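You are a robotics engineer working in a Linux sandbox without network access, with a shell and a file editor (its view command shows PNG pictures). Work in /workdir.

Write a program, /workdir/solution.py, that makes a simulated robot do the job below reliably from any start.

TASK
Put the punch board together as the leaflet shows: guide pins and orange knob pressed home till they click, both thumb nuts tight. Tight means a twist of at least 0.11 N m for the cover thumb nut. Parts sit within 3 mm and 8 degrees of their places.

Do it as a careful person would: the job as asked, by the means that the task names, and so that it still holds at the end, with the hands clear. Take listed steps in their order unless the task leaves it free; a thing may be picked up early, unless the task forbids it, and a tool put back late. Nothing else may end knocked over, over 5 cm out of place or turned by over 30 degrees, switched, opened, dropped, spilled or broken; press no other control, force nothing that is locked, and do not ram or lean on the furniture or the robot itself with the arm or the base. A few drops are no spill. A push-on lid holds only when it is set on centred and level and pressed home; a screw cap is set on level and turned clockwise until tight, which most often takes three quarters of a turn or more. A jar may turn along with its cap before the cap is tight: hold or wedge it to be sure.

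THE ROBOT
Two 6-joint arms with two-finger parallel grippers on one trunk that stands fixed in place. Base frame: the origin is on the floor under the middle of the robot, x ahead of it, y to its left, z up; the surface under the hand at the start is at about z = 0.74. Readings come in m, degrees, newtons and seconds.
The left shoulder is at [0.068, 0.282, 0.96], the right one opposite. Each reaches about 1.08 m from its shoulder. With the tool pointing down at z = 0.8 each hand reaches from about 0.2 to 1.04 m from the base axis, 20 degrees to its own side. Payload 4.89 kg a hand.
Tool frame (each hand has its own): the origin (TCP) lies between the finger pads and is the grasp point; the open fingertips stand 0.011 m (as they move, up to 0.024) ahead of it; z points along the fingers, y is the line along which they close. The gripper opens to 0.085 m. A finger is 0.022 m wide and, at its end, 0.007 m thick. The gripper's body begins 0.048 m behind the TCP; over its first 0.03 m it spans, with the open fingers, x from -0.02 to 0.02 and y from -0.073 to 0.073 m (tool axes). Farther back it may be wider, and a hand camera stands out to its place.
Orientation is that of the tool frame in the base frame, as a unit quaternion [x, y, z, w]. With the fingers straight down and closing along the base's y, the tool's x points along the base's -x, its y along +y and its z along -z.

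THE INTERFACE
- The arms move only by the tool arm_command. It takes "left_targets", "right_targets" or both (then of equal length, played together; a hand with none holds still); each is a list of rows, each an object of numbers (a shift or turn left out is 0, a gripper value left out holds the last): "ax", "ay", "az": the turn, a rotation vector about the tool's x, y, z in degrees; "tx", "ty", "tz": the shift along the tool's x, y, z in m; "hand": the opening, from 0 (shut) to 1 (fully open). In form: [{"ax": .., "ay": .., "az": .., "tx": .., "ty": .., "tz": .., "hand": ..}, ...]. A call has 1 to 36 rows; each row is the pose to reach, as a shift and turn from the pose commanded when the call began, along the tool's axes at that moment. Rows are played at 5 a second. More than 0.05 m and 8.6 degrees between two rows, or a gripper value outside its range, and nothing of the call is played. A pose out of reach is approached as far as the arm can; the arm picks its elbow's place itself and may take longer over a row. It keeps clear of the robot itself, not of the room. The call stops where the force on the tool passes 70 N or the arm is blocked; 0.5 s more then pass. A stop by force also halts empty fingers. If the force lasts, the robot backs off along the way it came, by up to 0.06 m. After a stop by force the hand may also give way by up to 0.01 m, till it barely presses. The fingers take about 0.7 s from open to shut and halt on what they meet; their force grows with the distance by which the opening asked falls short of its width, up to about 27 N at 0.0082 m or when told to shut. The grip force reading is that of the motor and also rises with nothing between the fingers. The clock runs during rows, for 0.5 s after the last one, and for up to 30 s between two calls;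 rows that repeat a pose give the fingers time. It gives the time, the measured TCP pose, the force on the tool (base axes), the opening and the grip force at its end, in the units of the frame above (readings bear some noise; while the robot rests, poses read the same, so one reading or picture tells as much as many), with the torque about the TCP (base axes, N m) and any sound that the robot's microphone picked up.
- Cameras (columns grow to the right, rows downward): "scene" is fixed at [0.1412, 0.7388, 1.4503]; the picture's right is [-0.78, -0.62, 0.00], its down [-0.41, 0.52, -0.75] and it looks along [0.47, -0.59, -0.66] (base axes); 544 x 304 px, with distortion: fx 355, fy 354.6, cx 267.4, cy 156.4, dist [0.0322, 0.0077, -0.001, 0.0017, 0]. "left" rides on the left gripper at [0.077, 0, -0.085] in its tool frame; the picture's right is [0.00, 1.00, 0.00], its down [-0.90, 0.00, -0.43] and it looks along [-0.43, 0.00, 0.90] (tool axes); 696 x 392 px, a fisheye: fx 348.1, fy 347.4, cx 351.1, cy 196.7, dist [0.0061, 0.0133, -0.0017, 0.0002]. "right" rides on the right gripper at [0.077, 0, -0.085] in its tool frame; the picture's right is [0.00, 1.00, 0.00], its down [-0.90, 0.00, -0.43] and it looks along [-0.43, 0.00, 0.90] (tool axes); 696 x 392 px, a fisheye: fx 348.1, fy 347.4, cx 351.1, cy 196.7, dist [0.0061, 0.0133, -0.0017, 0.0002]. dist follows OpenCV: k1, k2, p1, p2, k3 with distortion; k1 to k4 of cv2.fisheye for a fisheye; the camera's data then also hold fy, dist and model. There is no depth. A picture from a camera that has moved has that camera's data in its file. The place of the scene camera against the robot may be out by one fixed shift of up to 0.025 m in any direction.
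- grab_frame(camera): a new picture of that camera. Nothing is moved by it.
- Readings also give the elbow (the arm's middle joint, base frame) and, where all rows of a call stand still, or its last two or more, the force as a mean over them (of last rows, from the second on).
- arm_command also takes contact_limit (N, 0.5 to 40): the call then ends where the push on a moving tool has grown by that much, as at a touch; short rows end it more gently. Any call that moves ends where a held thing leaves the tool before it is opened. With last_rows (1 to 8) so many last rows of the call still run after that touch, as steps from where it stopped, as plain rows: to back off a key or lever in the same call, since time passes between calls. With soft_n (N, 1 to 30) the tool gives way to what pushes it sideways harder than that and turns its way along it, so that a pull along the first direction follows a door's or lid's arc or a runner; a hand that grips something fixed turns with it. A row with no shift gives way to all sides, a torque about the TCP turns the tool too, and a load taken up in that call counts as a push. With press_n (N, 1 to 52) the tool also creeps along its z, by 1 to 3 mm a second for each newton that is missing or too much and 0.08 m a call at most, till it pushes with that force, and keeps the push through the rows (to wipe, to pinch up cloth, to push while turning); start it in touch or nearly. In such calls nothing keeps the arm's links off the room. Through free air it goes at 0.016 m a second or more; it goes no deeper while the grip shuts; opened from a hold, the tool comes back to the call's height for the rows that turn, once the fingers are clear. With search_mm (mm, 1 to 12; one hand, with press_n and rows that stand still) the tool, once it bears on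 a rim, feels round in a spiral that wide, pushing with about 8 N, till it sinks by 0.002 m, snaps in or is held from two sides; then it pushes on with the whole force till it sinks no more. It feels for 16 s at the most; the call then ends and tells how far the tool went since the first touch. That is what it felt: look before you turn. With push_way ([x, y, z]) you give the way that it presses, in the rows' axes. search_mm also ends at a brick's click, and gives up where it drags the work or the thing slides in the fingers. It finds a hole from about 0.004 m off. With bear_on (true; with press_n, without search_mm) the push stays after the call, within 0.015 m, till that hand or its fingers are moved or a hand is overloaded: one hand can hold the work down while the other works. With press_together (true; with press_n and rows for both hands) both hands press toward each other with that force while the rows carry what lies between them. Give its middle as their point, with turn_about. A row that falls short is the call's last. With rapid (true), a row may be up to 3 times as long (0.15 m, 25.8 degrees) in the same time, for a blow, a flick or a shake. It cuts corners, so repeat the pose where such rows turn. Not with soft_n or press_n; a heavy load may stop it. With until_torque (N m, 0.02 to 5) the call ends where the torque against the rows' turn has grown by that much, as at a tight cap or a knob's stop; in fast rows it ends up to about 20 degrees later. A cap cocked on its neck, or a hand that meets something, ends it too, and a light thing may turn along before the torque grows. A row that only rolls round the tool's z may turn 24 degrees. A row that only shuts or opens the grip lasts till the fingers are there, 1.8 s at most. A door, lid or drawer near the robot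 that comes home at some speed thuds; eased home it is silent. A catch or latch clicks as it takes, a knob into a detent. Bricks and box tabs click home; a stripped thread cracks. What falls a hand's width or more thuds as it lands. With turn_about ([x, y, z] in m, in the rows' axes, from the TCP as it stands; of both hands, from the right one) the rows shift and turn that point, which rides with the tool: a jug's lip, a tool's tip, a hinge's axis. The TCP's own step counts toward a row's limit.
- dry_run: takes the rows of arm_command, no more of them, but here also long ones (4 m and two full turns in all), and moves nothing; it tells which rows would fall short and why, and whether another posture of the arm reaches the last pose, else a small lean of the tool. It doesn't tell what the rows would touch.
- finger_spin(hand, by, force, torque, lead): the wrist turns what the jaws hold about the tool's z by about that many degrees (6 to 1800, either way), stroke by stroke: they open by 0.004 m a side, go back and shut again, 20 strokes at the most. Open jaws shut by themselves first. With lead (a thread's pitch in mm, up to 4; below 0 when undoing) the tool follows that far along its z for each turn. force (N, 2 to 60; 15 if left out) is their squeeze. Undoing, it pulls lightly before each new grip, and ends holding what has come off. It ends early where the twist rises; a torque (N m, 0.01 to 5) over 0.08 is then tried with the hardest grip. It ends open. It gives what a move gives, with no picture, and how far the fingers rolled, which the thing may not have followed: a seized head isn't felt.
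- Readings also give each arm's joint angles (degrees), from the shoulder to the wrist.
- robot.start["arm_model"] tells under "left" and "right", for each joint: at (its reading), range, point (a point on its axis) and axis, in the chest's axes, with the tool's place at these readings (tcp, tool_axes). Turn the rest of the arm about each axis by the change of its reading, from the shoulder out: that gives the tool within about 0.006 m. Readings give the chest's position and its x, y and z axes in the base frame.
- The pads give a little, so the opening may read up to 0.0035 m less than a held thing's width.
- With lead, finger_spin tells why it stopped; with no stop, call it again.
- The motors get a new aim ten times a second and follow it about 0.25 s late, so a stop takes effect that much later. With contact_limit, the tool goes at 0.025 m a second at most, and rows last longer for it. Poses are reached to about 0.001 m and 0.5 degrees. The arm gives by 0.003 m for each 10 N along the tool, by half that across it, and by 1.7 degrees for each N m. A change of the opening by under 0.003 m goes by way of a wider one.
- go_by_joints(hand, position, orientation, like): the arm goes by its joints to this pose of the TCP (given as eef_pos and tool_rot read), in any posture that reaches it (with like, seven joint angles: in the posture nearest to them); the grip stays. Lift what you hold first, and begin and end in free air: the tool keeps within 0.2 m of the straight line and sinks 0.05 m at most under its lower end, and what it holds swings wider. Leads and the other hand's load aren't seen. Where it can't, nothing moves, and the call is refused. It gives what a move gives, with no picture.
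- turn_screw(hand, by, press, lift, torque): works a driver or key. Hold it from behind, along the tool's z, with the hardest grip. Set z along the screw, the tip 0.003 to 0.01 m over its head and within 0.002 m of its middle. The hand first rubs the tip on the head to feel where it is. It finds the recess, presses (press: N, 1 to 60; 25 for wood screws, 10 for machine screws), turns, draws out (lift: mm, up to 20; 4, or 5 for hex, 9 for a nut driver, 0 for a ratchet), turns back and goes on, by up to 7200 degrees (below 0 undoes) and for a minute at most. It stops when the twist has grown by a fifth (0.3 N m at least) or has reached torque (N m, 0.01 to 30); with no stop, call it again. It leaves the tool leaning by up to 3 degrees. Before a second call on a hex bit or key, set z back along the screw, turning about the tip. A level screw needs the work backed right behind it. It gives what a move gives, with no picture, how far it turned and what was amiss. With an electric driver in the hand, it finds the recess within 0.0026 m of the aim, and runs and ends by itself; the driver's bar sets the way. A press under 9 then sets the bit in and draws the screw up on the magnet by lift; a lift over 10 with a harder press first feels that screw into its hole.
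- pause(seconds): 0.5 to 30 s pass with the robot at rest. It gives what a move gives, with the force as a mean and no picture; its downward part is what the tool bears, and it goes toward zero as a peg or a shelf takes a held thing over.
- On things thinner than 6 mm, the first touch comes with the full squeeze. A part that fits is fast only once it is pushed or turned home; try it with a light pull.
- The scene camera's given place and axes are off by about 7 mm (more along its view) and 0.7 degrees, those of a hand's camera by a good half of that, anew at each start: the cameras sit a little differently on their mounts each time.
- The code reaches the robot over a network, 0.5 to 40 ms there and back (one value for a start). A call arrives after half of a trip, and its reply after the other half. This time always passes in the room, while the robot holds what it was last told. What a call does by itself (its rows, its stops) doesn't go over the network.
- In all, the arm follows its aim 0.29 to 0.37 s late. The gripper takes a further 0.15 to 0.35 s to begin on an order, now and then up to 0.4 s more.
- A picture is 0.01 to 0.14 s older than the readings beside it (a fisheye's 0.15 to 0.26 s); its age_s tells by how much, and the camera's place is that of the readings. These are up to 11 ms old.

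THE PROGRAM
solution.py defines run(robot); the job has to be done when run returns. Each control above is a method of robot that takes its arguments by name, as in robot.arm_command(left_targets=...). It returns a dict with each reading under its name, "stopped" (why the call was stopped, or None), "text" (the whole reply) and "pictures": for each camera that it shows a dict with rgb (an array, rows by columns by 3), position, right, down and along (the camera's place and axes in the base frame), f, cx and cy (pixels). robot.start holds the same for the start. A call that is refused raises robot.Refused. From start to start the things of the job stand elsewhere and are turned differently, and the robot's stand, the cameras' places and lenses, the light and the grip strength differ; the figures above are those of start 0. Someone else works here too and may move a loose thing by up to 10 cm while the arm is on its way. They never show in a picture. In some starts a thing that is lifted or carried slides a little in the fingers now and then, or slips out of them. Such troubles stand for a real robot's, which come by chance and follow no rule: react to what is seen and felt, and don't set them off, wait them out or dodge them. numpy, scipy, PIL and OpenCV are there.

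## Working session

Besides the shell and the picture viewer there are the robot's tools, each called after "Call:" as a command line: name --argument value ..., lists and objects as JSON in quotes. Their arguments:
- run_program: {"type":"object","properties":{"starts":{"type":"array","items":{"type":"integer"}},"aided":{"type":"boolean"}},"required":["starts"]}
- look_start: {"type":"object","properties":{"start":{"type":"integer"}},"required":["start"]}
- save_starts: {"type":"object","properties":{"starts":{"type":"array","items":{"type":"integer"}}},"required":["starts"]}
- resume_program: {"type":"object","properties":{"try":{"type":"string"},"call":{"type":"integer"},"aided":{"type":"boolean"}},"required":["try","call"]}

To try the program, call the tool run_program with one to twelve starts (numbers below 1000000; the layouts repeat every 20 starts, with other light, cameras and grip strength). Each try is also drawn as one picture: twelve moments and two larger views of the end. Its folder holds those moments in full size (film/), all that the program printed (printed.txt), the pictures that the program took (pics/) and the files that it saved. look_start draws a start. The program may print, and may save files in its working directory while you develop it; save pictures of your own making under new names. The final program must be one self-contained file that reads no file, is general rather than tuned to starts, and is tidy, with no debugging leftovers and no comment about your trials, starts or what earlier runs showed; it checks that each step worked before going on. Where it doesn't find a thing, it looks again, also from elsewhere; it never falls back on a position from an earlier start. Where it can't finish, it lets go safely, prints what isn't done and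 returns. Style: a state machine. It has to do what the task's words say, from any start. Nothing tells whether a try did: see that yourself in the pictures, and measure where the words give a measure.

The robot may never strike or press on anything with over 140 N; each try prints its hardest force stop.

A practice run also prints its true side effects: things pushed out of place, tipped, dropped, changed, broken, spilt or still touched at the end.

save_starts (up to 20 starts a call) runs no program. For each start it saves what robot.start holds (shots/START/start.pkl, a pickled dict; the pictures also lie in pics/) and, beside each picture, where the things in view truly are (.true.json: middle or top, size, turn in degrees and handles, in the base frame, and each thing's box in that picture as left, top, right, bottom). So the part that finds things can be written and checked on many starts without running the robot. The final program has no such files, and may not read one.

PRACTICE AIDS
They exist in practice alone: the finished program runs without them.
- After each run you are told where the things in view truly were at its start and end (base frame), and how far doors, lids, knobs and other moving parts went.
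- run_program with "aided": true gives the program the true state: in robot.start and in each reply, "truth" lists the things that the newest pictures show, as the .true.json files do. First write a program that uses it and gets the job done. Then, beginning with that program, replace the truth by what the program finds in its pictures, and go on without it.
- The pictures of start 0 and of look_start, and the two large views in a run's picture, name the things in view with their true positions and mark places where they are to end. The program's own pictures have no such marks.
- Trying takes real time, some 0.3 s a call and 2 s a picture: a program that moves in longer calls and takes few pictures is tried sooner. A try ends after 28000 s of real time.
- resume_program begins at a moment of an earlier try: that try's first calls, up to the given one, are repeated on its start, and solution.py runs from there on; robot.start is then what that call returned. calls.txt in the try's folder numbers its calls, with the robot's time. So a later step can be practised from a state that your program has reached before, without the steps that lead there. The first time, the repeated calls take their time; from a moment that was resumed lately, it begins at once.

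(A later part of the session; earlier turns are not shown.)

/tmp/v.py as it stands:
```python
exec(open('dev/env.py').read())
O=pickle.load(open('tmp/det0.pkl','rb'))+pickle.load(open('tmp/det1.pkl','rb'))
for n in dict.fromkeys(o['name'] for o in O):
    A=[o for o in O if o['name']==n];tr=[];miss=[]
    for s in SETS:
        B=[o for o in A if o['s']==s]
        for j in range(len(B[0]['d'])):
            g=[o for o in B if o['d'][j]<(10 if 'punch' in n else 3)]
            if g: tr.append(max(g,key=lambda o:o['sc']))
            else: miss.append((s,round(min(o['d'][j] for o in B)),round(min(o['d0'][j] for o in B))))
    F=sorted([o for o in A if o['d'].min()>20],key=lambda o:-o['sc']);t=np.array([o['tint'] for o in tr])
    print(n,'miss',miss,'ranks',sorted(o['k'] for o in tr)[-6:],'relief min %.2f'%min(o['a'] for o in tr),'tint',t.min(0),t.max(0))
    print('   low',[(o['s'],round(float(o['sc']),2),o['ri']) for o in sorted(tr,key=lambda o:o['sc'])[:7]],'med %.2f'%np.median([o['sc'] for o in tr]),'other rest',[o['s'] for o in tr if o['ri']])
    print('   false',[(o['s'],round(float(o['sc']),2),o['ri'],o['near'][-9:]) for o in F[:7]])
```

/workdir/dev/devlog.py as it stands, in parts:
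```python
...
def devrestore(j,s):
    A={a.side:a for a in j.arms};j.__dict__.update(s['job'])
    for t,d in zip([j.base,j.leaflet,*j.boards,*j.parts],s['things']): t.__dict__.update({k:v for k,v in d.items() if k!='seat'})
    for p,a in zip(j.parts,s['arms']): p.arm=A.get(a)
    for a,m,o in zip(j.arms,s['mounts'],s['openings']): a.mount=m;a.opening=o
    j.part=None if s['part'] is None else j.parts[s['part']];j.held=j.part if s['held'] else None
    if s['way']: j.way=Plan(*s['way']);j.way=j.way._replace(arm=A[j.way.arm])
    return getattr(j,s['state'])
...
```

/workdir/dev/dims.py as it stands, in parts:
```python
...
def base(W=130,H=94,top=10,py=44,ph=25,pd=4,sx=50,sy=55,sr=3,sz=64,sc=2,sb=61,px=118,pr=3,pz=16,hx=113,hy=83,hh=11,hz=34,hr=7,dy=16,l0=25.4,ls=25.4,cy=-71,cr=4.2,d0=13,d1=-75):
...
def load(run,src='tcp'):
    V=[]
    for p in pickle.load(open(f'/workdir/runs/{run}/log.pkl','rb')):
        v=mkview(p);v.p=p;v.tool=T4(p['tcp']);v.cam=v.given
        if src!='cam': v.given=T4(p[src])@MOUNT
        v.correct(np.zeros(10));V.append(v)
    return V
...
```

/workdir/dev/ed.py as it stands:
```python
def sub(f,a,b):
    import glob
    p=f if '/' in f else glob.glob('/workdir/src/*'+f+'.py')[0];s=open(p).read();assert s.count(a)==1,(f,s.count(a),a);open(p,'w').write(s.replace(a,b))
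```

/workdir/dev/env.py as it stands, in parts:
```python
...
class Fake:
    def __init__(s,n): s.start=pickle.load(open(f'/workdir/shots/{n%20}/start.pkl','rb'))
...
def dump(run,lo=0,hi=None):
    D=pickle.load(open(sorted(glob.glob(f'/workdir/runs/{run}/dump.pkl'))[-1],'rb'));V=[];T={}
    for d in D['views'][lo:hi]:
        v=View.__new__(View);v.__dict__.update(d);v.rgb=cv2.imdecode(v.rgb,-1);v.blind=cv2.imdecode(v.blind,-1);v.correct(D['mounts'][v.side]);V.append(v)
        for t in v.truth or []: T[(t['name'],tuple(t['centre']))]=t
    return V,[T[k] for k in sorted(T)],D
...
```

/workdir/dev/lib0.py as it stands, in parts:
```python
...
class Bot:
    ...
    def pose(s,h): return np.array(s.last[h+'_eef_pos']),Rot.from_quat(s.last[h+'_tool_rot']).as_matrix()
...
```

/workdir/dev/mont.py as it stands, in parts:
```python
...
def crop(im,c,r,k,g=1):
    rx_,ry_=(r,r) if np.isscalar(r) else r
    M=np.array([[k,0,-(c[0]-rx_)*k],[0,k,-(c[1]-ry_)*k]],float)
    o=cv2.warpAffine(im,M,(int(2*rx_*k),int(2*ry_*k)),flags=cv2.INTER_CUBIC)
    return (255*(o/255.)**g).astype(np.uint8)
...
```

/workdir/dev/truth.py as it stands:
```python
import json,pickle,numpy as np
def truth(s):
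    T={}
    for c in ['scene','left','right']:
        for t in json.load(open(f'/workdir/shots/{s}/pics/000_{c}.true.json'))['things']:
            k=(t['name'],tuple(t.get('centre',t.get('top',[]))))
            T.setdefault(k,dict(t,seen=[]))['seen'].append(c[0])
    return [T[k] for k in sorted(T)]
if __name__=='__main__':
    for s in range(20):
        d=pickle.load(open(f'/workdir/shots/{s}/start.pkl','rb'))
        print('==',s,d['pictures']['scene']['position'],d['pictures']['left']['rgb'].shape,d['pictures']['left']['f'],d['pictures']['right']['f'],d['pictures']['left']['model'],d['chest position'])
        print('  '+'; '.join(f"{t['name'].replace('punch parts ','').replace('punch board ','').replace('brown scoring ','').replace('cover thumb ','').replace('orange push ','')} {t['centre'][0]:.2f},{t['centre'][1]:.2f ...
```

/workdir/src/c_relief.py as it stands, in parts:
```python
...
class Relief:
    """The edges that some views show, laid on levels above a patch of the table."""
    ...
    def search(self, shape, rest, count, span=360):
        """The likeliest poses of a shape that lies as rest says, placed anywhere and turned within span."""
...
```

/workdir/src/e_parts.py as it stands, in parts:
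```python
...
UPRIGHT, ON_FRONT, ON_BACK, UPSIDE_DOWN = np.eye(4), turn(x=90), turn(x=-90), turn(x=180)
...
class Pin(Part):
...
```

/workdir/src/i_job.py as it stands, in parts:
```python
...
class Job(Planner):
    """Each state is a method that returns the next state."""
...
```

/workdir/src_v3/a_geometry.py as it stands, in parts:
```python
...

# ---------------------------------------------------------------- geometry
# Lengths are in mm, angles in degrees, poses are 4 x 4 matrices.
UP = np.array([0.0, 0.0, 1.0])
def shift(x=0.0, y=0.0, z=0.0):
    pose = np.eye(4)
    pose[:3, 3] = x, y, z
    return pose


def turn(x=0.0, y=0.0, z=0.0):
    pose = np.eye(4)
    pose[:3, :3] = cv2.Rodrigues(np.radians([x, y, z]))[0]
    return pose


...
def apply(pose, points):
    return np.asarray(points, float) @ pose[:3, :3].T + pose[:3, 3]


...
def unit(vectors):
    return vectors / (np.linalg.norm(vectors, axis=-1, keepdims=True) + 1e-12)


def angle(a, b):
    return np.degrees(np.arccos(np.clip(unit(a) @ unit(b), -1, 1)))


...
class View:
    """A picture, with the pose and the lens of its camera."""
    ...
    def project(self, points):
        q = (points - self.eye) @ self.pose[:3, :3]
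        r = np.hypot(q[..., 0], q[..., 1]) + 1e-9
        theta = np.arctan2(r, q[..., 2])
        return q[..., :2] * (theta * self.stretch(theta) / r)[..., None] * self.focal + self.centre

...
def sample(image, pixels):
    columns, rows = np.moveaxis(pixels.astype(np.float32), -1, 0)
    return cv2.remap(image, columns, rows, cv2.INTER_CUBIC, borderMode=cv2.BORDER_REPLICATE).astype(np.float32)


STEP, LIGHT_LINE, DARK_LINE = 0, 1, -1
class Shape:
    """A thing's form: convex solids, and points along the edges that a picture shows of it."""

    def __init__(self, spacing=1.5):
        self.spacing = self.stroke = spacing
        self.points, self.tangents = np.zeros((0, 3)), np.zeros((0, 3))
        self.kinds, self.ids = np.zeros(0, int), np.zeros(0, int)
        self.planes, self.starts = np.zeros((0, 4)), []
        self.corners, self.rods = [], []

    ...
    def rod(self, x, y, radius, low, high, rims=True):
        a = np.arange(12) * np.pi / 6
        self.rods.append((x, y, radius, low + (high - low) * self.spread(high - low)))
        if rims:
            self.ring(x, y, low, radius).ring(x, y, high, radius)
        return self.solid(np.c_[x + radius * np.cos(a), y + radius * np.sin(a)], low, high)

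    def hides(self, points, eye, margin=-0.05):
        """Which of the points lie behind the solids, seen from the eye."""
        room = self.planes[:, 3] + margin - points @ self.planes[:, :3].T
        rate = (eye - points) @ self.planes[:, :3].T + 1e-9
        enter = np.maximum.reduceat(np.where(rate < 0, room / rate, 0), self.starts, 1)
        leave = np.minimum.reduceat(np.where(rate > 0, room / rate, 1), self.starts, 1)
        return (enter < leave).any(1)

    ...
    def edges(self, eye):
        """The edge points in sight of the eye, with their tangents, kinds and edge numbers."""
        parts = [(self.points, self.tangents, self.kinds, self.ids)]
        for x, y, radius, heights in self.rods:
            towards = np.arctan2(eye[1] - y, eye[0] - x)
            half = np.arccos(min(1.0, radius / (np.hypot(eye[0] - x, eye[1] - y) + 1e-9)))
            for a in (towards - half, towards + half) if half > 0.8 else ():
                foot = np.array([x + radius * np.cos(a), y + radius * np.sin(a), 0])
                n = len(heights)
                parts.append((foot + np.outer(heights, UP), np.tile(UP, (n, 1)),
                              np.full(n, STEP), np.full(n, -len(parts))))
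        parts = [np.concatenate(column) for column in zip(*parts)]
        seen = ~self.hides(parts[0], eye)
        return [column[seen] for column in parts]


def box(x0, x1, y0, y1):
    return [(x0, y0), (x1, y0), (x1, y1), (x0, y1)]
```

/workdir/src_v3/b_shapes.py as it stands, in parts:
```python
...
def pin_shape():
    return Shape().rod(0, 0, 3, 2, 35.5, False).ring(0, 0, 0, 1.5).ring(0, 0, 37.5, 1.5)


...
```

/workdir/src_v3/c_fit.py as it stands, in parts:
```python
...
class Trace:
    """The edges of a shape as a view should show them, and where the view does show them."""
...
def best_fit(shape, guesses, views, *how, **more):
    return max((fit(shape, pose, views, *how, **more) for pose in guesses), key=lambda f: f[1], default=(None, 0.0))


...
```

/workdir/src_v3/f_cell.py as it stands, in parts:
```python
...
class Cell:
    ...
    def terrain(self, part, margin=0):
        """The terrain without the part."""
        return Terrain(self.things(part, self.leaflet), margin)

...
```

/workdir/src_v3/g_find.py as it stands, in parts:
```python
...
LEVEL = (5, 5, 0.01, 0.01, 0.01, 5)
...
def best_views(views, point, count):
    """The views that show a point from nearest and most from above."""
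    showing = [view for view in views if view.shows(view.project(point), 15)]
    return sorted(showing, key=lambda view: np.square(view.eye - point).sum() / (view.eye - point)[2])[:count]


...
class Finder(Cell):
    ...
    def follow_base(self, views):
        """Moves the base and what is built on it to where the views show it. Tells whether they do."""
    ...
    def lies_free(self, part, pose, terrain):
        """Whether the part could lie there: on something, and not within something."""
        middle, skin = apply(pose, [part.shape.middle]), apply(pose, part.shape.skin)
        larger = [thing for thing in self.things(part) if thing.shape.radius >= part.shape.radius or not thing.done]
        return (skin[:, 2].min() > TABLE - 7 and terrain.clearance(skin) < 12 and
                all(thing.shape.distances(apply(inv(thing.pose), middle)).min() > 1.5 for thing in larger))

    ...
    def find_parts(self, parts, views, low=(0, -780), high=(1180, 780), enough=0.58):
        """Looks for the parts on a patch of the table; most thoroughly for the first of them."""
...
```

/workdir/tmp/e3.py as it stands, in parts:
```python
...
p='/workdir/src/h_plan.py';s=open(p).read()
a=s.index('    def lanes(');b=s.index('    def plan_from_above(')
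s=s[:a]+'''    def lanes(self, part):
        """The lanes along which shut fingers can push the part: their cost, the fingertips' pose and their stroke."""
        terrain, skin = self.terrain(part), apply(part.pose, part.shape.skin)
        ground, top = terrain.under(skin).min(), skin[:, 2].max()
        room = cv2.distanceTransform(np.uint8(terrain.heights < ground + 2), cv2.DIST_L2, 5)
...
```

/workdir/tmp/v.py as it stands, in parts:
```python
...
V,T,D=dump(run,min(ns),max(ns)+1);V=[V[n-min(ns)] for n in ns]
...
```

```bash
cd /workdir && cat build.py dev/env.py dev/refind.py dev/stress.py dev/flow.py dev/ed.py; ls dev tmp | head -120; ls; ls runs | tail -30
```

```text
"""build.py [final] | [RUN:CALL ...] [extra.py]"""
import sys,glob,pickle,re
src=''.join(open(f).read() for f in sorted(glob.glob('/workdir/src/*.py')))
a=sys.argv[1:]
if a and a[0]=='final': out=''.join(l for l in src.splitlines(True) if '#DEV' not in l)
else:
    out=src+'\n\n'+open('/workdir/dev/devlog.py').read();R=[]
    for x in a:
        if ':' in x:
            run,n=x.split(':');S=pickle.load(open(f'/workdir/runs/{run}/dump.pkl','rb'))['snaps'];s=[s for s in S if s['n']==int(n)][-1]
            t=[float(l.split()[1]) for l in open(f'/workdir/runs/{run}/calls.txt') if l.split()[0]==n][0]
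            print(s['state'],s['part'],t);R.append((t,s))
    if R: out+='_RESUME=%r\n'%pickle.dumps(R)
    if a and a[-1].endswith('.py'): out+=open(a[-1]).read()
open('/workdir/solution.py','w').write(out);compile(out,'s','exec')
import sys,pickle,glob,time,json,os
sys.path.insert(0,'/workdir/dev')
from mont import mont,crop
from truth import truth
for _f in sorted(glob.glob('/workdir/src/*.py')): exec(compile(open(_f).read(),_f,'exec'))
np.set_printoptions(suppress=True,linewidth=200,precision=2)
def T4(t):
    T=shift(*t[0]*1000);T[:3,:3]=t[1];return T
def closeups():
    V=[];m=pickle.load(open('/workdir/tmp/m9t.pkl','rb'))
    for run in('004_start9','005_start9'):
        for p in pickle.load(open(f'/workdir/runs/{run}/log.pkl','rb')):
            tool=T4(p['tcp']);v=View(p,tool@CAMERA);v.tool=tool;v.tag=p['tag'];v.side=p['hand'];v.correct(m[v.side]);v.mask(hand_shape(85,False),tool,5);V.append(v)
    return lambda *t:[v for v in V if v.tag in t]
def draw(view,shape,pose,k=3,r=None,g=.6,others=(),size=None,dots=True):
    t=Trace(view,shape,pose,others)
    if len(t.points)<2: return np.zeros((10,10,3),np.uint8)
    t.search(2);lo,hi=t.pixels.min(0),t.pixels.max(0);c=(lo+hi)/2
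    r=r or (hi-lo).max()/2+8
    if size: k=size/2/r
    im=np.ascontiguousarray(crop(view.rgb,c,r,k,g))
    for p,q,o in zip(t.pixels,t.quality,t.offset) if dots else ():
        x=(p-c+r)*k;cv2.circle(im,(int(x[0]*16),int(x[1]*16)),12,(0,255,0) if q>.4 and abs(o)<.8 else (255,0,0),-1,cv2.LINE_AA,4)
    return im
def ps(p): return '(%.1f %.1f %.1f | %.1f %.1f %.1f)'%(*p[:3,3],*Rotation.from_matrix(p[:3,:3]).as_euler('ZYX',degrees=True))
class Fake:
    def __init__(s,n): s.start=pickle.load(open(f'/workdir/shots/{n%20}/start.pkl','rb'))
def survey(s,run='006'):
    D,T=pickle.load(open(glob.glob(f'/workdir/runs/*_start{s}/survey.pkl')[0],'rb'));V=[]
    for d in D: v=View.__new__(View);v.__dict__.update(d);V.append(v)
    return V,T
exec(open('/workdir/dev/devlog.py').read())
def dump(run,lo=0,hi=None):
    D=pickle.load(open(sorted(glob.glob(f'/workdir/runs/{run}/dump.pkl'))[-1],'rb'));V=[];T={}
    for d in D['views'][lo:hi]:
        v=View.__new__(View);v.__dict__.update(d);v.rgb=cv2.imdecode(v.rgb,-1);v.blind=cv2.imdecode(v.blind,-1);v.correct(D['mounts'][v.side]);V.append(v)
        for t in v.truth or []: T[(t['name'],tuple(t['centre']))]=t
    return V,[T[k] for k in sorted(T)],D
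SETS=[0,1,2,23,24,5,26,7,8,29,30,31,32,13,34,35,36,17,38,39]
def dataset(s):
    if s<20:
        V,T=survey(s);m=pickle.load(open('/workdir/tmp/cal.pkl','rb'))[s]
        for v in V: v.correct(m[v.side]);v.state='cal' if v.tag=='cal' else 'survey'
    else: V,T,_=dump(f'009_start{s}')
    for v in V: v.blind[:]=0;v.mask(hand_shape(85,False),v.tool,7)
    return V,T
"""refind.py RUN ... : repeats the search / locate states of tries on their recorded views"""
exec(open('dev/env.py').read());cv2.setNumThreads(1)
N=['die b','guide','guide','spring','spring','notch','inch f','centim','head','thumb','thumb','knob','stylus']
for arg in sys.argv[2:]:
    run,*only=arg.split(':');V,T,D=dump(run);S=D['snaps'];last=None
    for a,b in zip(S,S[1:]):
        if a['state']==sys.argv[1] and b['v']>a['v'] and (not only or str(a['v']) in only):
            j=Job(Fake(int(run.split('start')[1])));devrestore(j,dict(a,state='search'));p=j.part;vs=V[a['v']:b['v']];t0=time.time();_ST['echo']=bool(os.environ.get('ECHO'))
            tr=list({tuple(t['centre']):t for v in vs for t in v.truth if N[a['part']] in t['name']}.values());sc=[]
            if sys.argv[1]=='search':
                p.pose=None;j.follow_base(vs) if np.linalg.norm(j.last_seen-j.base.middle)<200 else 0
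                j.find_parts([p],vs,j.last_seen[:2]-200,j.last_seen[:2]+200,.7)
                if p.pose is not None: sc=['%.2f'%j.recognise(p,p.pose,best_views(vs,p.middle,4))[1]]
            else: p.pose,*sc=j.measure(p,j.mask_known(vs,p));sc[0]='%.2f'%sc[0]
            m=j.last_seen if p.pose is None else p.middle;t=min(tr,key=lambda t:np.linalg.norm(np.array(t['centre'])*1000-m),default=None)
            print(run,a['v'],p.name,'NONE' if p.pose is None else 'tilt %d'%angle(p.pose[:3,2],UP),*sc,t and ('true',t['tilt'],(np.array(t['centre'])*1000-m).round(1)),'%.0fs'%(time.time()-t0),flush=True)
# practice only: the hand opens on the way, to exercise the recovery
_move=Arm.move;_DROPS=Counter();_state=devstate
def devstate(j,state):
    _ST['job']=j;_state(j,state)
def _moved(self,*goals,**k):
    j=_ST['job'];R=_ST.setdefault('rng',np.random.default_rng(int(j.robot.start['pictures']['left']['rgb'].sum())))
    if k.get('step')==16 and self.holding and _ST['state']=='carry' and len(goals)>6 and not _DROPS[j.part.name]:
        _DROPS[j.part.name]=1
        if R.random()<0.55:
            n=max(1,int(R.uniform(.25,1)*len(goals))-3);_move(self,*goals[:n],step=16,rest=0);self.holding=False
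            log('INJECT',n,len(goals));_move(self,*goals[n:n+4],step=16,rest=2,width=min(85,self.width+14));raise Dropped
    return _move(self,*goals,**k)
Arm.move=_moved
import sys,glob,re
for d in sorted(glob.glob(f'/workdir/runs/{sys.argv[1]}*')):
    o=[];cur=None
    for l in open(d+'/log.txt'):
        m=re.match(r'\[(\d+) t(\d+) v(\d+)\] STATE (\w+) (.*)',l)
        if m:
            if m[5]!=cur: cur=m[5];o.append([cur,m[1]])
            if m[4] not in('next_part',): o[-1].append(m[4])
        if ' real ' in l: real=l.split('real')[1].strip()
    print('==',d.split('/')[-1],real)
    for x in o:
        s=' '.join(x[2:]).replace('survey tune_cameras take_stock ','').replace('locate pick grasp carry recover search ','',1)
        if not re.fullmatch(r'locate pick grasp carry insert (release|snap release|settle release|(tighten ?){1,3}) ?check( inspect finish)?|finish|inspect finish',s): print('   ',x[0],'@'+x[1],':',s.replace('locate pick grasp','LPG').replace('carry insert','CI').replace('release check','RC').replace('survey take_stock','SURVEY'))
def sub(f,a,b):
    import glob
    p=f if '/' in f else glob.glob('/workdir/src/*'+f+'.py')[0];s=open(p).read();assert s.count(a)==1,(f,s.count(a),a);open(p,'w').write(s.replace(a,b))
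dev:
collect.py
d2.py
det.py
devlog.py
dims.py
dry.py
ed.py
env.py
flow.py
hist.py
homes.py
lib0.py
mont.py
plans.py
refind.py
slides.py
slidetest.py
stress.py
tr.py
truth.py
x1.py
x2.py

tmp:
a.png
a.py
b.png
c.png
cal.pkl
d.png
d17.py
det0.pkl
det0.txt
det1.pkl
det1.txt
e.py
e1.py
e2.py
e3.py
e4.py
e5.py
f63.py
f67.py
f76.py
f79.py
fences.pkl
flt.py
hand.pkl
l0.txt
l1.txt
loc.pkl
lying.pkl
m9.pkl
m9i.pkl
m9t.pkl
o0
o1
p.out
p0
p1
peg.py
pins.py
pins2.py
pins3.py
prof.py
r0.png
r1.png
r2.png
ruler.py
ruler2.py
ruler3.py
sc.py
sd.py
t1.py
t2.py
v.py
worlds.pkl
build.py
dev
pics
runs
shots
solution.py
src
src_v1
src_v2
src_v3
start0
tmp
013_start51
013_start53
015_start60
015_start62
015_start64
015_start70
015_start72
015_start76
015_start77
015_start78
016_start63
016_start65
016_start66
016_start67
016_start68
016_start73
016_start74
016_start75
016_start79
016_start97
017_start100
017_start101
017_start102
017_start103
017_start104
017_start105
017_start106
017_start107
017_start108
017_start109
```

```bash
cd /workdir && cp -r src src_v4 && cat dev/devlog.py tmp/v.py && python3 - <<'E'
import pickle,glob
for r in sorted(glob.glob('runs/01[0-9]_start*/dump.pkl')):
    try: D=pickle.load(open(r,'rb'))
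    except Exception as e: print(r,e);continue
    S=D['snaps']
    o=[(a['part'],a['v']) for a,b in zip(S,S[1:]) if a['state']=='search' and b['v']>a['v'] and a['part'] in (1,2,12)]
    if o: print(r.split('/')[1],o)
E
```

```text
import pickle,time
np.set_printoptions(suppress=True,linewidth=250,precision=2)
_LOG=[];_VIEWS=[];_TRUTH=[];_ST=dict(t=0,n=0,t0=time.time())
def ps(p): return 'None' if p is None else '(%.1f %.1f %.1f | %.1f %.1f %.1f)'%(*p[:3,3],*Rotation.from_matrix(p[:3,:3]).as_euler('ZYX',degrees=True))
def log(*a):
    s='[%d t%.0f v%d] '%(_ST['n'],_ST['t'],len(_VIEWS))+' '.join(ps(x) if getattr(x,'shape',0)==(4,4) else '%.2f'%x if isinstance(x,(float,np.floating)) else str(x) for x in a)
    if _ST.get('echo'): print(s)
    elif _ST.get('live'): open('log.txt','a').write(s+'\n')
def devnote(arm,r):
    _ST['t']=r.get('t',0)
    if r is not arm.robot.start:
        _ST['n']+=1;_ST['live']=1;open('replies.txt','a').write('#%d %s\n'%(_ST['n'],' | '.join(l for l in r['text'].split('\n') if not l.startswith(('chest','left_' if arm.side=='right' else 'right_','truth')) and 'elbow' not in l and 'allow a turn' not in l and 'angles' not in l)))
def devview(arm,v):
    v.n=len(_VIEWS);v.width=arm.width;v.t=_ST['t'];v.state=_ST.get('state')
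    d=dict(v.__dict__);d['rgb']=cv2.imencode('.png',v.rgb)[1];d['blind']=cv2.imencode('.png',v.blind)[1];d['truth']=_ST.get('truth');d.pop('novelty',0);_VIEWS.append(d)
def devwrap(robot):
    g=robot.grab_frame;_ST['truth']=robot.start.get('truth');_ST['live']=1
    class W:
        start=dict({'arm_model':{'left':{'point':[[.06,.42,0]]},'right':{'point':[[.06,-.42,0]]}}},**(robot.start if 'left_eef_pos' in robot.start else robot.pause(seconds=.5)))
        def __getattr__(s,k): return getattr(robot,k)
        def grab_frame(s,**k):
            r=g(**k);_ST['n']+=1;_ST['truth']=r.get('truth');return r
    return W()
def devsave(c):
    log('real',time.time()-_ST['t0'],'cpu',time.process_time())
    pickle.dump(dict(views=_VIEWS,mounts={a.side:a.mount for a in c.arms},snaps=_TRUTH),open('dump.pkl','wb'))


_KEY={'die':'die b','spring':'spring','notch':'notch','inch':'inch f','centim':'centim','head':'head','thumb':'thumb','knob':'knob','pin':'guide','stylus':'stylus'}
def devtruth(p,near):
    k=[_KEY[k] for k in _KEY if k in p.name][0];tr=[t for t in _ST.get('truth') or [] if k in t['name']]
    if not tr: return ''
    t=min(tr,key=lambda t:np.linalg.norm(np.array(t['centre'])*1000-near[:3,3]));return 'TRUE %s tilt %s z %s'%((np.array(t['centre'])*1000).round(),t['tilt'],t['foot_top_z'])
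_RESUME=None
def devstate(j,state):
    _ST['state']=state.__name__;log('STATE',state.__name__,j.part.name if j.part else '')
    simple=lambda o:{k:v for k,v in o.__dict__.items() if v is None or isinstance(v,(np.ndarray,int,float,bool,str,np.bool_))}
    ev=[j.base,j.leaflet,*j.boards,*j.parts]
    _TRUTH.append(dict(n=_ST['n'],v=len(_VIEWS),state=state.__name__,things=[simple(t) for t in ev],job=simple(j),arms=[p.arm and p.arm.side for p in j.parts],mounts=[a.mount for a in j.arms],openings=[a.opening for a in j.arms],
        part=j.part and j.parts.index(j.part),held=bool(j.held),way=j.way and tuple(j.way._replace(arm=j.way.arm.side))))
def devrestore(j,s):
    A={a.side:a for a in j.arms};j.__dict__.update(s['job'])
    for t,d in zip([j.base,j.leaflet,*j.boards,*j.parts],s['things']): t.__dict__.update({k:v for k,v in d.items() if k!='seat'})
    for p,a in zip(j.parts,s['arms']): p.arm=A.get(a)
    for a,m,o in zip(j.arms,s['mounts'],s['openings']): a.mount=m;a.opening=o
    j.part=None if s['part'] is None else j.parts[s['part']];j.held=j.part if s['held'] else None
    if s['way']: j.way=Plan(*s['way']);j.way=j.way._replace(arm=A[j.way.arm])
    return getattr(j,s['state'])
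def devresume(j,state):
    if not _RESUME: return state
    s=min(pickle.loads(_RESUME),key=lambda r:abs(r[0]-j.robot.start['t']))[1];_ST['n']=s['n'];return devrestore(j,s)

def devtight(j): pass
exec(open('dev/env.py').read())
run=sys.argv[1];c=np.array(eval(sys.argv[2]),float);r=int(sys.argv[3]);ns=list(map(int,sys.argv[4:]))
V,T,D=dump(run,min(ns),max(ns)+1);V=[V[n-min(ns)] for n in ns]
ims=[cv2.resize(crop(v.rgb,v.project(c),r,400/2/r,.6),(400,400)) for v in V]
while len(ims)%4 and len(ims)>4: ims.append(0*ims[0])
cv2.imwrite('tmp/a.png',np.vstack([np.hstack(ims[i:i+4]) for i in range(0,len(ims),4)])[...,::-1])
013_start41 [(1, 45)]
013_start43 [(1, 52), (1, 63), (1, 80), (1, 87)]
013_start53 [(1, 49)]
016_start67 [(1, 44)]
017_start101 [(2, 51)]
017_start102 [(1, 56), (1, 65)]
017_start103 [(2, 62)]
017_start104 [(1, 57), (2, 95), (2, 105), (2, 120), (2, 148), (2, 176), (2, 220), (2, 232), (2, 243)]
017_start105 [(1, 54)]
017_start106 [(1, 44), (2, 64)]
017_start107 [(1, 45)]
017_start109 [(1, 60), (2, 75)]
```

```bash
cd /workdir && (python3 dev/refind.py search 013_start41:45 013_start43:52:63:80:87 013_start53:49 016_start67:44 017_start101:51 017_start102:56:65 017_start103:62 > tmp/o0 2>&1 &  python3 dev/refind.py search 017_start104:57:95:105:120 017_start105:54 017_start106:44:64 017_start107:45 017_start109:60:75 > tmp/o1 2>&1; wait); cat tmp/o0 tmp/o1
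```

```text
013_start41 45 left guide pin tilt 0 0.80 ('true', 0, array([ 0.2, -0.3, -0.1])) 2s
013_start43 52 left guide pin tilt 91 0.50 ('true', 90, array([ 0. ,  1. , -0.2])) 7s
013_start43 63 left guide pin tilt 95 0.62 ('true', 90, array([-0. ,  2.7, -1.4])) 8s
013_start43 80 left guide pin tilt 93 0.61 ('true', 90, array([151.5,  67.2,  -1.3])) 6s
013_start43 87 left guide pin tilt 89 0.64 ('true', 90, array([-0.2,  0.7, -0.1])) 6s
013_start53 49 left guide pin tilt 88 0.66 ('true', 90, array([ 0.2, -0.1, -0.3])) 4s
016_start67 44 left guide pin tilt 90 0.66 ('true', 90, array([ 0.3, -0.5, -1.2])) 5s
017_start101 51 right guide pin tilt 93 0.77 ('true', 90, array([ 0.4, -0. , -0.3])) 3s
017_start102 56 left guide pin tilt 83 0.73 ('true', 90, array([ 0.1,  0.6, -1.7])) 6s
017_start102 65 left guide pin NONE ('true', 90, array([  6.8,  46.6, -22.4])) 10s
017_start103 62 right guide pin tilt 0 0.74 ('true', 0, array([0.3, 0.1, 0.3])) 2s
017_start104 57 left guide pin NONE ('true', 90, array([ -7.2,  26.3, -26.2])) 6s
017_start104 95 right guide pin tilt 100 0.53 ('true', 1, array([-12.1,  85.2,  11.2])) 6s
017_start104 105 right guide pin tilt 90 0.53 ('true', 1, array([137.9,  72. ,  17.5])) 7s
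017_start104 120 right guide pin NONE ('true', 1, array([138.8,  72.8,  16.1])) 6s
017_start105 54 left guide pin tilt 94 0.49 ('true', 90, array([ 3.8,  2.2, -0.8])) 7s
017_start106 44 left guide pin tilt 78 0.50 ('true', 90, array([ 1.4, -0.3,  0.9])) 7s
017_start106 64 right guide pin tilt 90 0.50 ('true', 90, array([ 3.5, -0.1,  0.7])) 7s
017_start107 45 left guide pin tilt 94 0.48 ('true', 90, array([ 1.7,  0.8, -0.8])) 7s
017_start109 60 left guide pin tilt 0 0.74 ('true', 0, array([0.1, 0. , 0. ])) 3s
017_start109 75 right guide pin tilt 85 0.65 ('true', 90, array([ 0.3,  0.4, -0.3])) 5s
```

```bash
cd /workdir && cat > tmp/lp.py <<'E'
exec(open('dev/env.py').read())
cases='013_start43:52:63:87 013_start53:49 016_start67:44 017_start101:51 017_start102:56:65 017_start104:57:95:105:120 017_start105:54 017_start106:44:64 017_start107:45 017_start109:75'.split()
out=[]
for arg in cases:
    run,*only=arg.split(':');V,T,D=dump(run);S=D['snaps']
    for a,b in zip(S,S[1:]):
        if a['state']=='search' and b['v']>a['v'] and str(a['v']) in only:
            vs=V[a['v']:b['v']]
            tr=list({tuple(t['centre']):t for v in vs for t in v.truth if 'guide' in t['name'] and t['tilt']>45}.values())
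            print(run,a['v'],tr[:1])
            out.append((run,a,[dict(v.__dict__) for v in vs],tr))
pickle.dump(out,open('tmp/lp.pkl','wb'))
E
python3 tmp/lp.py
```

```text
013_start43 52 [{'name': 'guide pin', 'centre': [0.838, 0.153, 0.753], 'size': [0.006, 0.006, 0.038], 'yaw': -124.0, 'tilt': 90, 'foot_top_z': [0.749, 0.757]}]
013_start43 63 [{'name': 'guide pin', 'centre': [0.838, 0.153, 0.753], 'size': [0.006, 0.006, 0.038], 'yaw': -124.0, 'tilt': 90, 'foot_top_z': [0.749, 0.757]}]
013_start43 87 [{'name': 'guide pin', 'centre': [0.838, 0.153, 0.753], 'size': [0.006, 0.006, 0.038], 'yaw': -124.0, 'tilt': 90, 'foot_top_z': [0.749, 0.757]}]
013_start53 49 [{'name': 'guide pin', 'centre': [0.685, 0.022, 0.743], 'size': [0.006, 0.006, 0.038], 'yaw': -108.0, 'tilt': 90, 'foot_top_z': [0.74, 0.747]}]
016_start67 44 [{'name': 'guide pin', 'centre': [0.659, 0.173, 0.743], 'size': [0.006, 0.006, 0.038], 'yaw': 65.0, 'tilt': 90, 'foot_top_z': [0.739, 0.747]}]
017_start101 51 [{'name': 'guide pin', 'centre': [0.877, 0.04, 0.743], 'size': [0.006, 0.006, 0.038], 'yaw': 147.0, 'tilt': 90, 'foot_top_z': [0.739, 0.747]}]
017_start102 56 [{'name': 'guide pin', 'centre': [0.747, 0.174, 0.743], 'size': [0.006, 0.006, 0.038], 'yaw': 32.0, 'tilt': 90, 'foot_top_z': [0.74, 0.746]}]
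017_start102 65 [{'name': 'guide pin', 'centre': [0.733, 0.112, 0.753], 'size': [0.006, 0.006, 0.038], 'yaw': 22.0, 'tilt': 90, 'foot_top_z': [0.75, 0.756]}]
017_start104 57 [{'name': 'guide pin', 'centre': [0.687, 0.23, 0.749], 'size': [0.006, 0.006, 0.038], 'yaw': -173.0, 'tilt': 90, 'foot_top_z': [0.746, 0.752]}]
017_start104 95 []
017_start104 105 [{'name': 'guide pin', 'centre': [0.688, 0.231, 0.749], 'size': [0.006, 0.006, 0.038], 'yaw': -173.0, 'tilt': 90, 'foot_top_z': [0.746, 0.752]}]
017_start104 120 [{'name': 'guide pin', 'centre': [0.688, 0.231, 0.749], 'size': [0.006, 0.006, 0.038], 'yaw': -173.0, 'tilt': 90, 'foot_top_z': [0.746, 0.752]}]
017_start105 54 [{'name': 'guide pin', 'centre': [0.648, 0.266, 0.749], 'size': [0.006, 0.006, 0.038], 'yaw': -174.0, 'tilt': 90, 'foot_top_z': [0.745, 0.753]}]
017_start106 44 [{'name': 'guide pin', 'centre': [0.766, 0.178, 0.753], 'size': [0.006, 0.006, 0.038], 'yaw': 160.0, 'tilt': 90, 'foot_top_z': [0.749, 0.757]}]
017_start106 64 [{'name': 'guide pin', 'centre': [0.822, 0.288, 0.749], 'size': [0.006, 0.006, 0.038], 'yaw': -175.0, 'tilt': 90, 'foot_top_z': [0.746, 0.752]}]
017_start107 45 [{'name': 'guide pin', 'centre': [0.64, 0.26, 0.749], 'size': [0.006, 0.006, 0.038], 'yaw': -175.0, 'tilt': 90, 'foot_top_z': [0.745, 0.753]}]
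017_start109 75 [{'name': 'guide pin', 'centre': [0.866, 0.107, 0.743], 'size': [0.006, 0.006, 0.038], 'yaw': 136.0, 'tilt': 90, 'foot_top_z': [0.74, 0.747]}]
```

```bash
cd /workdir && cat > tmp/lp2.py <<'E'
exec(open('dev/env.py').read())
def mk(d):
    v=View.__new__(View);v.__dict__.update(d);return v
C=pickle.load(open('tmp/lp.pkl','rb'));rows=[]
for run,a,vs,tr in C:
    if not tr or a['v'] in(63,87,105,120): continue
    vs=[mk(d) for d in vs];t=tr[0];c=np.array(t['centre'])*1000
    ims=[]
    for v in best_views(vs,c,4):
        ims.append(cv2.resize(crop(v.rgb,v.project(c),42,2,.8),(168,168)))
    while len(ims)<4: ims.append(0*ims[0])
    rows.append(np.hstack(ims))
while len(rows)%2: rows.append(0*rows[0])
cv2.imwrite('tmp/a.png',np.hstack([np.vstack(rows[:len(rows)//2]),np.vstack(rows[len(rows)//2:])])[...,::-1])
E
python3 tmp/lp2.py
```

```text
(no output)
```

View /workdir/tmp/a.png

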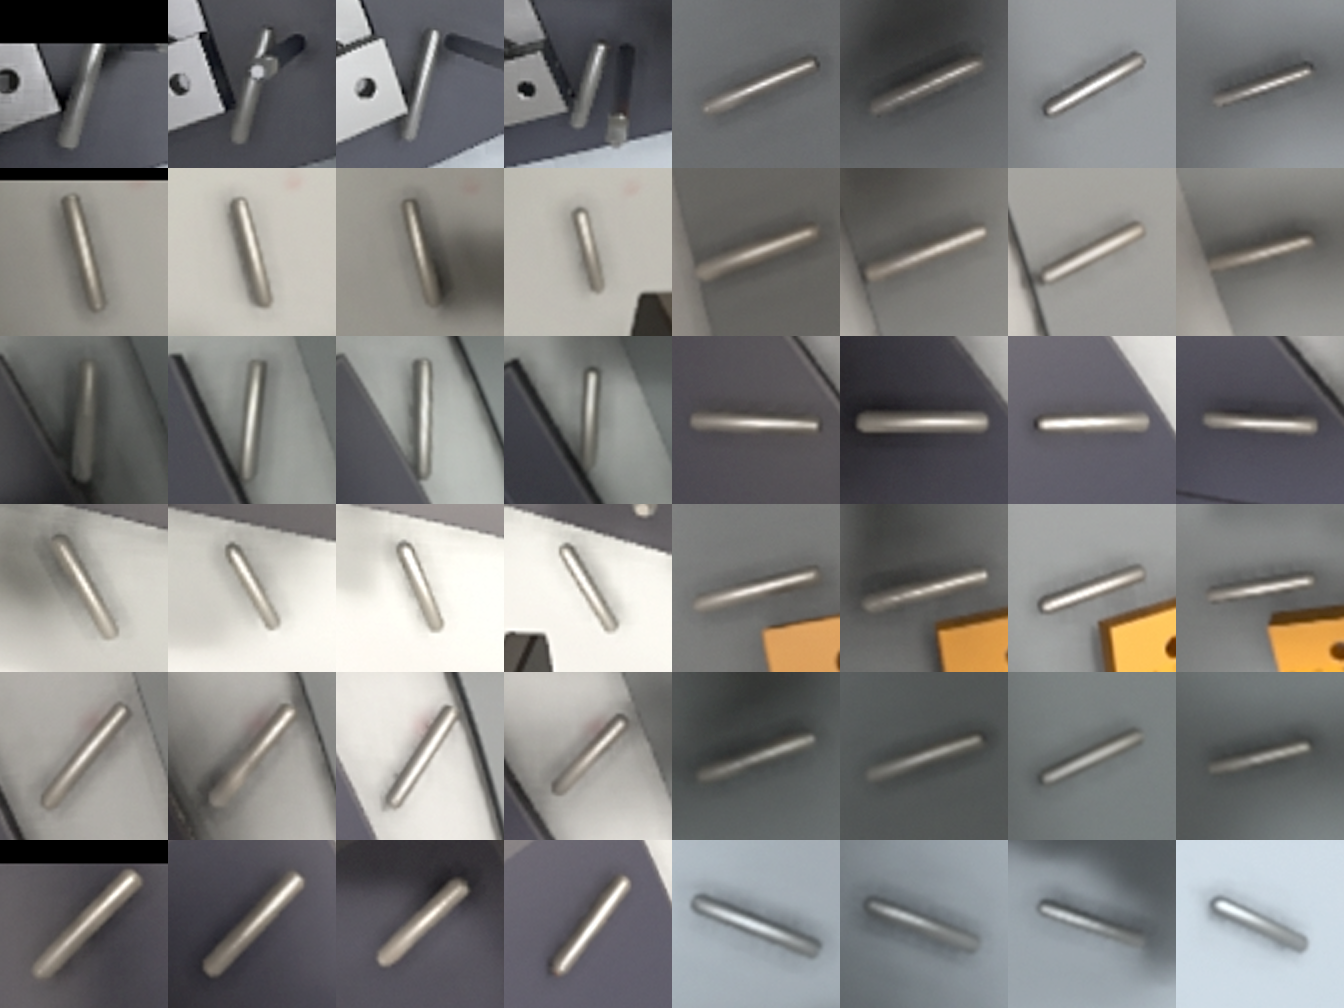

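```bash
cd /workdir && python3 - <<'E'
exec(open('dev/ed.py').read())
sub('geometry','''    def __init__(self, spacing=1.5):
        self.spacing = self.stroke = spacing
''','''    def __init__(self, spacing=1.5, shiny=False):
        self.spacing = self.stroke = spacing
        self.shiny = shiny
''')
sub('geometry','''        """The edge points in sight of the eye, with their tangents, kinds and edge numbers."""
        parts = [(self.points, self.tangents, self.kinds, self.ids)]
        for x, y, radius, heights in self.rods:
            towards = np.arctan2(eye[1] - y, eye[0] - x)
            half = np.arccos(min(1.0, radius / (np.hypot(eye[0] - x, eye[1] - y) + 1e-9)))
            for a in (towards - half, towards + half) if half > 0.8 else ():
                foot = np.array([x + radius * np.cos(a), y + radius * np.sin(a), 0])
                n = len(heights)
                parts.append((foot + np.outer(heights, UP), np.tile(UP, (n, 1)),
                              np.full(n, STEP), np.full(n, -len(parts))))
        parts = [np.concatenate(column) for column in zip(*parts)]
        seen = ~self.hides(parts[0], eye)
        return [column[seen] for column in parts]
''','''        """The edge points in sight of the eye, with their tangents, kinds and edge numbers.

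        A shiny rod that is seen from the side also shows a light line along its axis.
        """
        parts = [(self.points, self.tangents, self.kinds, self.ids)]
        for x, y, radius, heights in self.rods:
            towards, away = np.arctan2(eye[1] - y, eye[0] - x), np.hypot(eye[0] - x, eye[1] - y) + 1e-9
            half, n = np.arccos(min(1.0, radius / away)), len(heights)
            lines = [(radius, towards - half, STEP), (radius, towards + half, STEP)] if half > 0.8 else []
            if self.shiny and abs(eye[2] - heights.mean()) < 0.7 * away:
                lines.append((0, 0, LIGHT_LINE))
            for out, a, kind in lines:
                foot = np.array([x + out * np.cos(a), y + out * np.sin(a), 0])
                parts.append((foot + np.outer(heights, UP), np.tile(UP, (n, 1)),
                              np.full(n, kind), np.full(n, -len(parts))))
        parts = [np.concatenate(column) for column in zip(*parts)]
        seen = ~self.hides(parts[0], eye) | self.shiny & (parts[2] == LIGHT_LINE)
        return [column[seen] for column in parts]
''')
sub('shapes','Shape().rod(0, 0, 3, 2, 35.5, False)','Shape(shiny=True).rod(0, 0, 3, 2, 35.5, False)')
E
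cat > tmp/lp3.py <<'E'
exec(open('dev/env.py').read());cv2.setNumThreads(1)
def mk(d):
    v=View.__new__(View);v.__dict__.update(d);return v
C=pickle.load(open('tmp/lp.pkl','rb'))
for run,a,vs,tr in C[int(sys.argv[1])::2]:
    vs=[mk(d) for d in vs];j=Job(Fake(int(run.split('start')[1])));devrestore(j,dict(a,state='search'));p=j.part;t0=time.time()
    p.pose=None;j.follow_base(vs) if np.linalg.norm(j.last_seen-j.base.middle)<200 else 0
    recs=[];rec=j.recognise
    def r2(part,pose,views):
        o=rec(part,pose,views);recs.append(o);return o
    j.recognise=r2
    c=np.array(tr[0]['centre'])*1000 if tr else np.zeros(3);ranks=[]
    S=Relief.search
    def s2(self,shape,rest,count,span=360):
        g=S(self,shape,rest,count,span)
        if abs(rest[2,2])<.01 and shape is p.shape:
            ter=j.terrain(p,2);gg=[x for x in g if j.lies_free(p,shift(z=4)@x,ter)]
            ranks.append([i for i,x in enumerate(gg) if np.linalg.norm(apply(x,shape.middle)-c)<12])
        return g
    Relief.search=s2
    j.find_parts([p],vs,j.last_seen[:2]-200,j.last_seen[:2]+200,.7);Relief.search=S
    d=lambda q:np.linalg.norm(apply(q,p.shape.middle)-c)
    print(run,a['v'],'rank',ranks,'true %.2f'%max([s for q,s in recs if d(q)<8],default=0),'false %.2f'%max([s for q,s in recs if d(q)>20],default=0),None if p.pose is None else ((p.middle-c).round(1),int(angle(p.pose[:3,2],UP))),'%.0fs'%(time.time()-t0),flush=True)
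E
(python3 tmp/lp3.py 0 > tmp/o0 2>&1 & python3 tmp/lp3.py 1 > tmp/o1 2>&1; wait); sort tmp/o0 tmp/o1
```

```text
013_start43 52 rank [[0]] true 0.42 false 0.51 (array([-52.1, 122.1,  -9.7]), 90) 6s
013_start43 63 rank [[0]] true 0.52 false 0.56 (array([ 163.5, -230.6,  -10.1]), 89) 8s
013_start43 87 rank [[0]] true 0.58 false 0.00 (array([ 0.7, -0.4,  1.3]), 94) 6s
013_start53 49 rank [[0]] true 0.71 false 0.00 (array([-0.3,  0.3,  0.7]), 91) 2s
016_start67 44 rank [[0]] true 0.67 false 0.00 (array([-0.3,  0.6,  1.7]), 89) 5s
017_start101 51 rank [[0]] true 0.78 false 0.00 (array([-0.7, -0.1,  0.8]), 93) 2s
017_start102 56 rank [[0]] true 0.74 false 0.00 (array([ 0.4, -0.4,  0.8]), 89) 2s
017_start102 65 rank [[0]] true 0.60 false 0.44 (array([ 0.1,  0.2, -0.6]), 90) 5s
017_start104 105 rank [[]] true 0.00 false 0.52 (array([  18.6, -329.5,   10.1]), 164) 5s
017_start104 120 rank [[]] true 0.00 false 0.00 None 6s
017_start104 57 rank [[0]] true 0.63 false 0.00 (array([0.4, 1.3, 0.2]), 88) 5s
017_start104 95 rank [[]] true 0.00 false 0.53 (array([1025.8, -230.1,  740.1]), 87) 6s
017_start105 54 rank [[0]] true 0.49 false 0.43 (array([-0.2,  0.2,  1.7]), 89) 6s
017_start106 44 rank [[0]] true 0.48 false 0.44 None 7s
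017_start106 64 rank [[0]] true 0.59 false 0.28 (array([0.1, 0.4, 0.4]), 90) 5s
017_start107 45 rank [[0]] true 0.48 false 0.44 (array([ 0.2, -0.4,  0.6]), 94) 5s
017_start109 75 rank [[0]] true 0.67 false 0.00 (array([-0.4, -0.3,  0.7]), 88) 5s
```

```bash
cd /workdir && cat > tmp/lp4.py <<'E'
exec(open('dev/env.py').read());cv2.setNumThreads(1)
def mk(d):
    v=View.__new__(View);v.__dict__.update(d);return v
C=pickle.load(open('tmp/lp.pkl','rb'));rows=[];P=[]
for run,a,vs,tr in C:
    if not tr or a['v'] in(63,87,105,120): continue
    vs=[mk(d) for d in vs];t=tr[0];c=np.array(t['centre'])*1000;sh=Pin.shape;near=best_views(vs,c,4)
    pose,sc=best_fit(sh,[shift(*c)@turn(z=y)@ON_FRONT@shift(*-sh.middle) for y in range(0,180,6)],near,LEVEL)
    o=[];ims=[]
    for v in near:
        T=Trace(v,sh,pose).search(2);h=T.quality*np.exp(-.5*(T.offset/.8)**2)
        o.append('[%s]'%' '.join('%.2f/%+.1f'%(h[T.ids==i].mean(),np.median(T.offset[T.ids==i])) for i in sorted(set(T.ids)) if i<0))
        e=unit(v.eye-c);ax=pose[:3,2];n=unit(np.cross(ax,e));m=apply(pose,sh.middle)
        g=m+np.arange(-30,30,.2)[None,:,None]*ax+np.arange(-8,8,.2)[:,None,None]*n
        im=np.clip(sample(v.rgb,v.project(g)),0,255);im=np.uint8(255*(im/im.max())**.9);im[[25,55],::6]=(255,0,0);im[::4,[56,244]]=(255,0,0);ims.append(im)
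    print(run,a['v'],'%.2f'%sc,*o);rows.append(np.hstack(ims))
cv2.imwrite('tmp/a.png',np.vstack(rows)[...,::-1])
E
python3 tmp/lp4.py
```

```text
013_start43 52 0.52 [0.67/-0.7 0.59/-0.2 0.53/+0.6] [0.80/+0.2 0.26/-0.2 0.44/+0.8] [0.25/-1.2 0.65/+0.2 0.19/+1.1] [0.39/-1.0 0.25/-0.4 0.64/+0.2]
013_start53 49 0.68 [0.95/-0.2 0.52/+0.8 0.93/+0.1] [0.73/-0.6 0.02/-2.2 0.97/+0.0] [0.89/+0.4 0.91/+0.2 0.46/-0.2] [0.55/-0.8 0.90/+0.1 0.65/-0.7]
016_start67 44 0.57 [0.44/-0.8 0.61/+0.2 0.20/+1.0] [0.35/+1.4 0.32/+1.1 0.81/+0.5] [0.17/-1.5 0.70/-0.3 0.59/-0.8] [0.94/+0.1 0.87/+0.1 0.75/-0.6]
017_start101 51 0.77 [0.85/-0.5 0.70/+0.1 0.91/-0.2] [0.86/-0.4 0.95/+0.2 0.87/-0.3] [0.87/+0.4 0.98/-0.1] [0.68/+0.6 0.80/+0.5 0.98/+0.1]
017_start102 56 0.71 [0.78/+0.6 0.82/+0.5 0.93/-0.1] [0.89/-0.2 0.43/+0.6 0.65/+0.1] [0.17/-1.5 0.94/-0.3 0.78/-0.6] [0.87/-0.4 0.81/+0.5 0.93/-0.1]
017_start102 65 0.58 [0.99/+0.1 0.45/-0.9 0.96/+0.1] [0.74/-0.6 0.36/-1.7 0.54/+0.5] [0.98/-0.0 0.73/-0.3 0.29/+0.5] [0.07/-1.9 0.51/+0.7 0.17/+1.5]
017_start104 57 0.61 [0.99/-0.1 0.68/+0.2 0.27/-1.5] [0.96/-0.2 0.15/-2.2 0.25/-2.2] [0.97/-0.2 0.64/+0.8 0.93/+0.2] [0.57/-0.8 0.71/+0.5 0.59/-0.7]
017_start105 54 0.45 [0.45/+1.0 0.07/-2.2 0.06/-1.7] [0.93/-0.2 0.13/+0.9 0.07/-2.2] [0.97/-0.1 0.63/+0.7 0.93/-0.0] [0.90/-0.3 0.03/-2.2 0.19/-1.3]
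017_start106 44 0.46 [0.80/+0.5 0.08/-2.2 0.32/-0.9] [0.85/+0.0 0.58/-0.5 0.00/-1.8] [0.89/+0.1 0.14/-2.2 0.37/-0.7] [0.47/+1.1 0.18/-2.2 0.28/-1.0]
017_start106 64 0.58 [0.95/+0.2 0.72/+0.5 0.30/-1.6] [0.77/-0.6 0.15/+0.6 0.00/-2.2] [0.84/-0.5 0.91/+0.3 0.90/-0.3] [0.98/+0.0 0.24/+1.4 0.68/-0.1]
017_start107 45 0.45 [0.95/-0.2 0.00/-2.2 0.04/-2.2] [0.90/+0.3 0.08/+1.4 0.01/-2.2] [0.99/-0.1 0.57/+0.8 0.85/-0.2] [0.85/-0.4 0.15/+1.5 0.09/-1.4]
017_start109 75 0.65 [0.71/+0.6 0.73/+0.6 0.92/+0.2] [0.80/-0.5 0.10/-2.2 0.78/-0.5] [0.93/+0.1 0.94/+0.0 0.57/-0.8] [0.35/-1.2 0.83/+0.2 0.81/-0.5]
```

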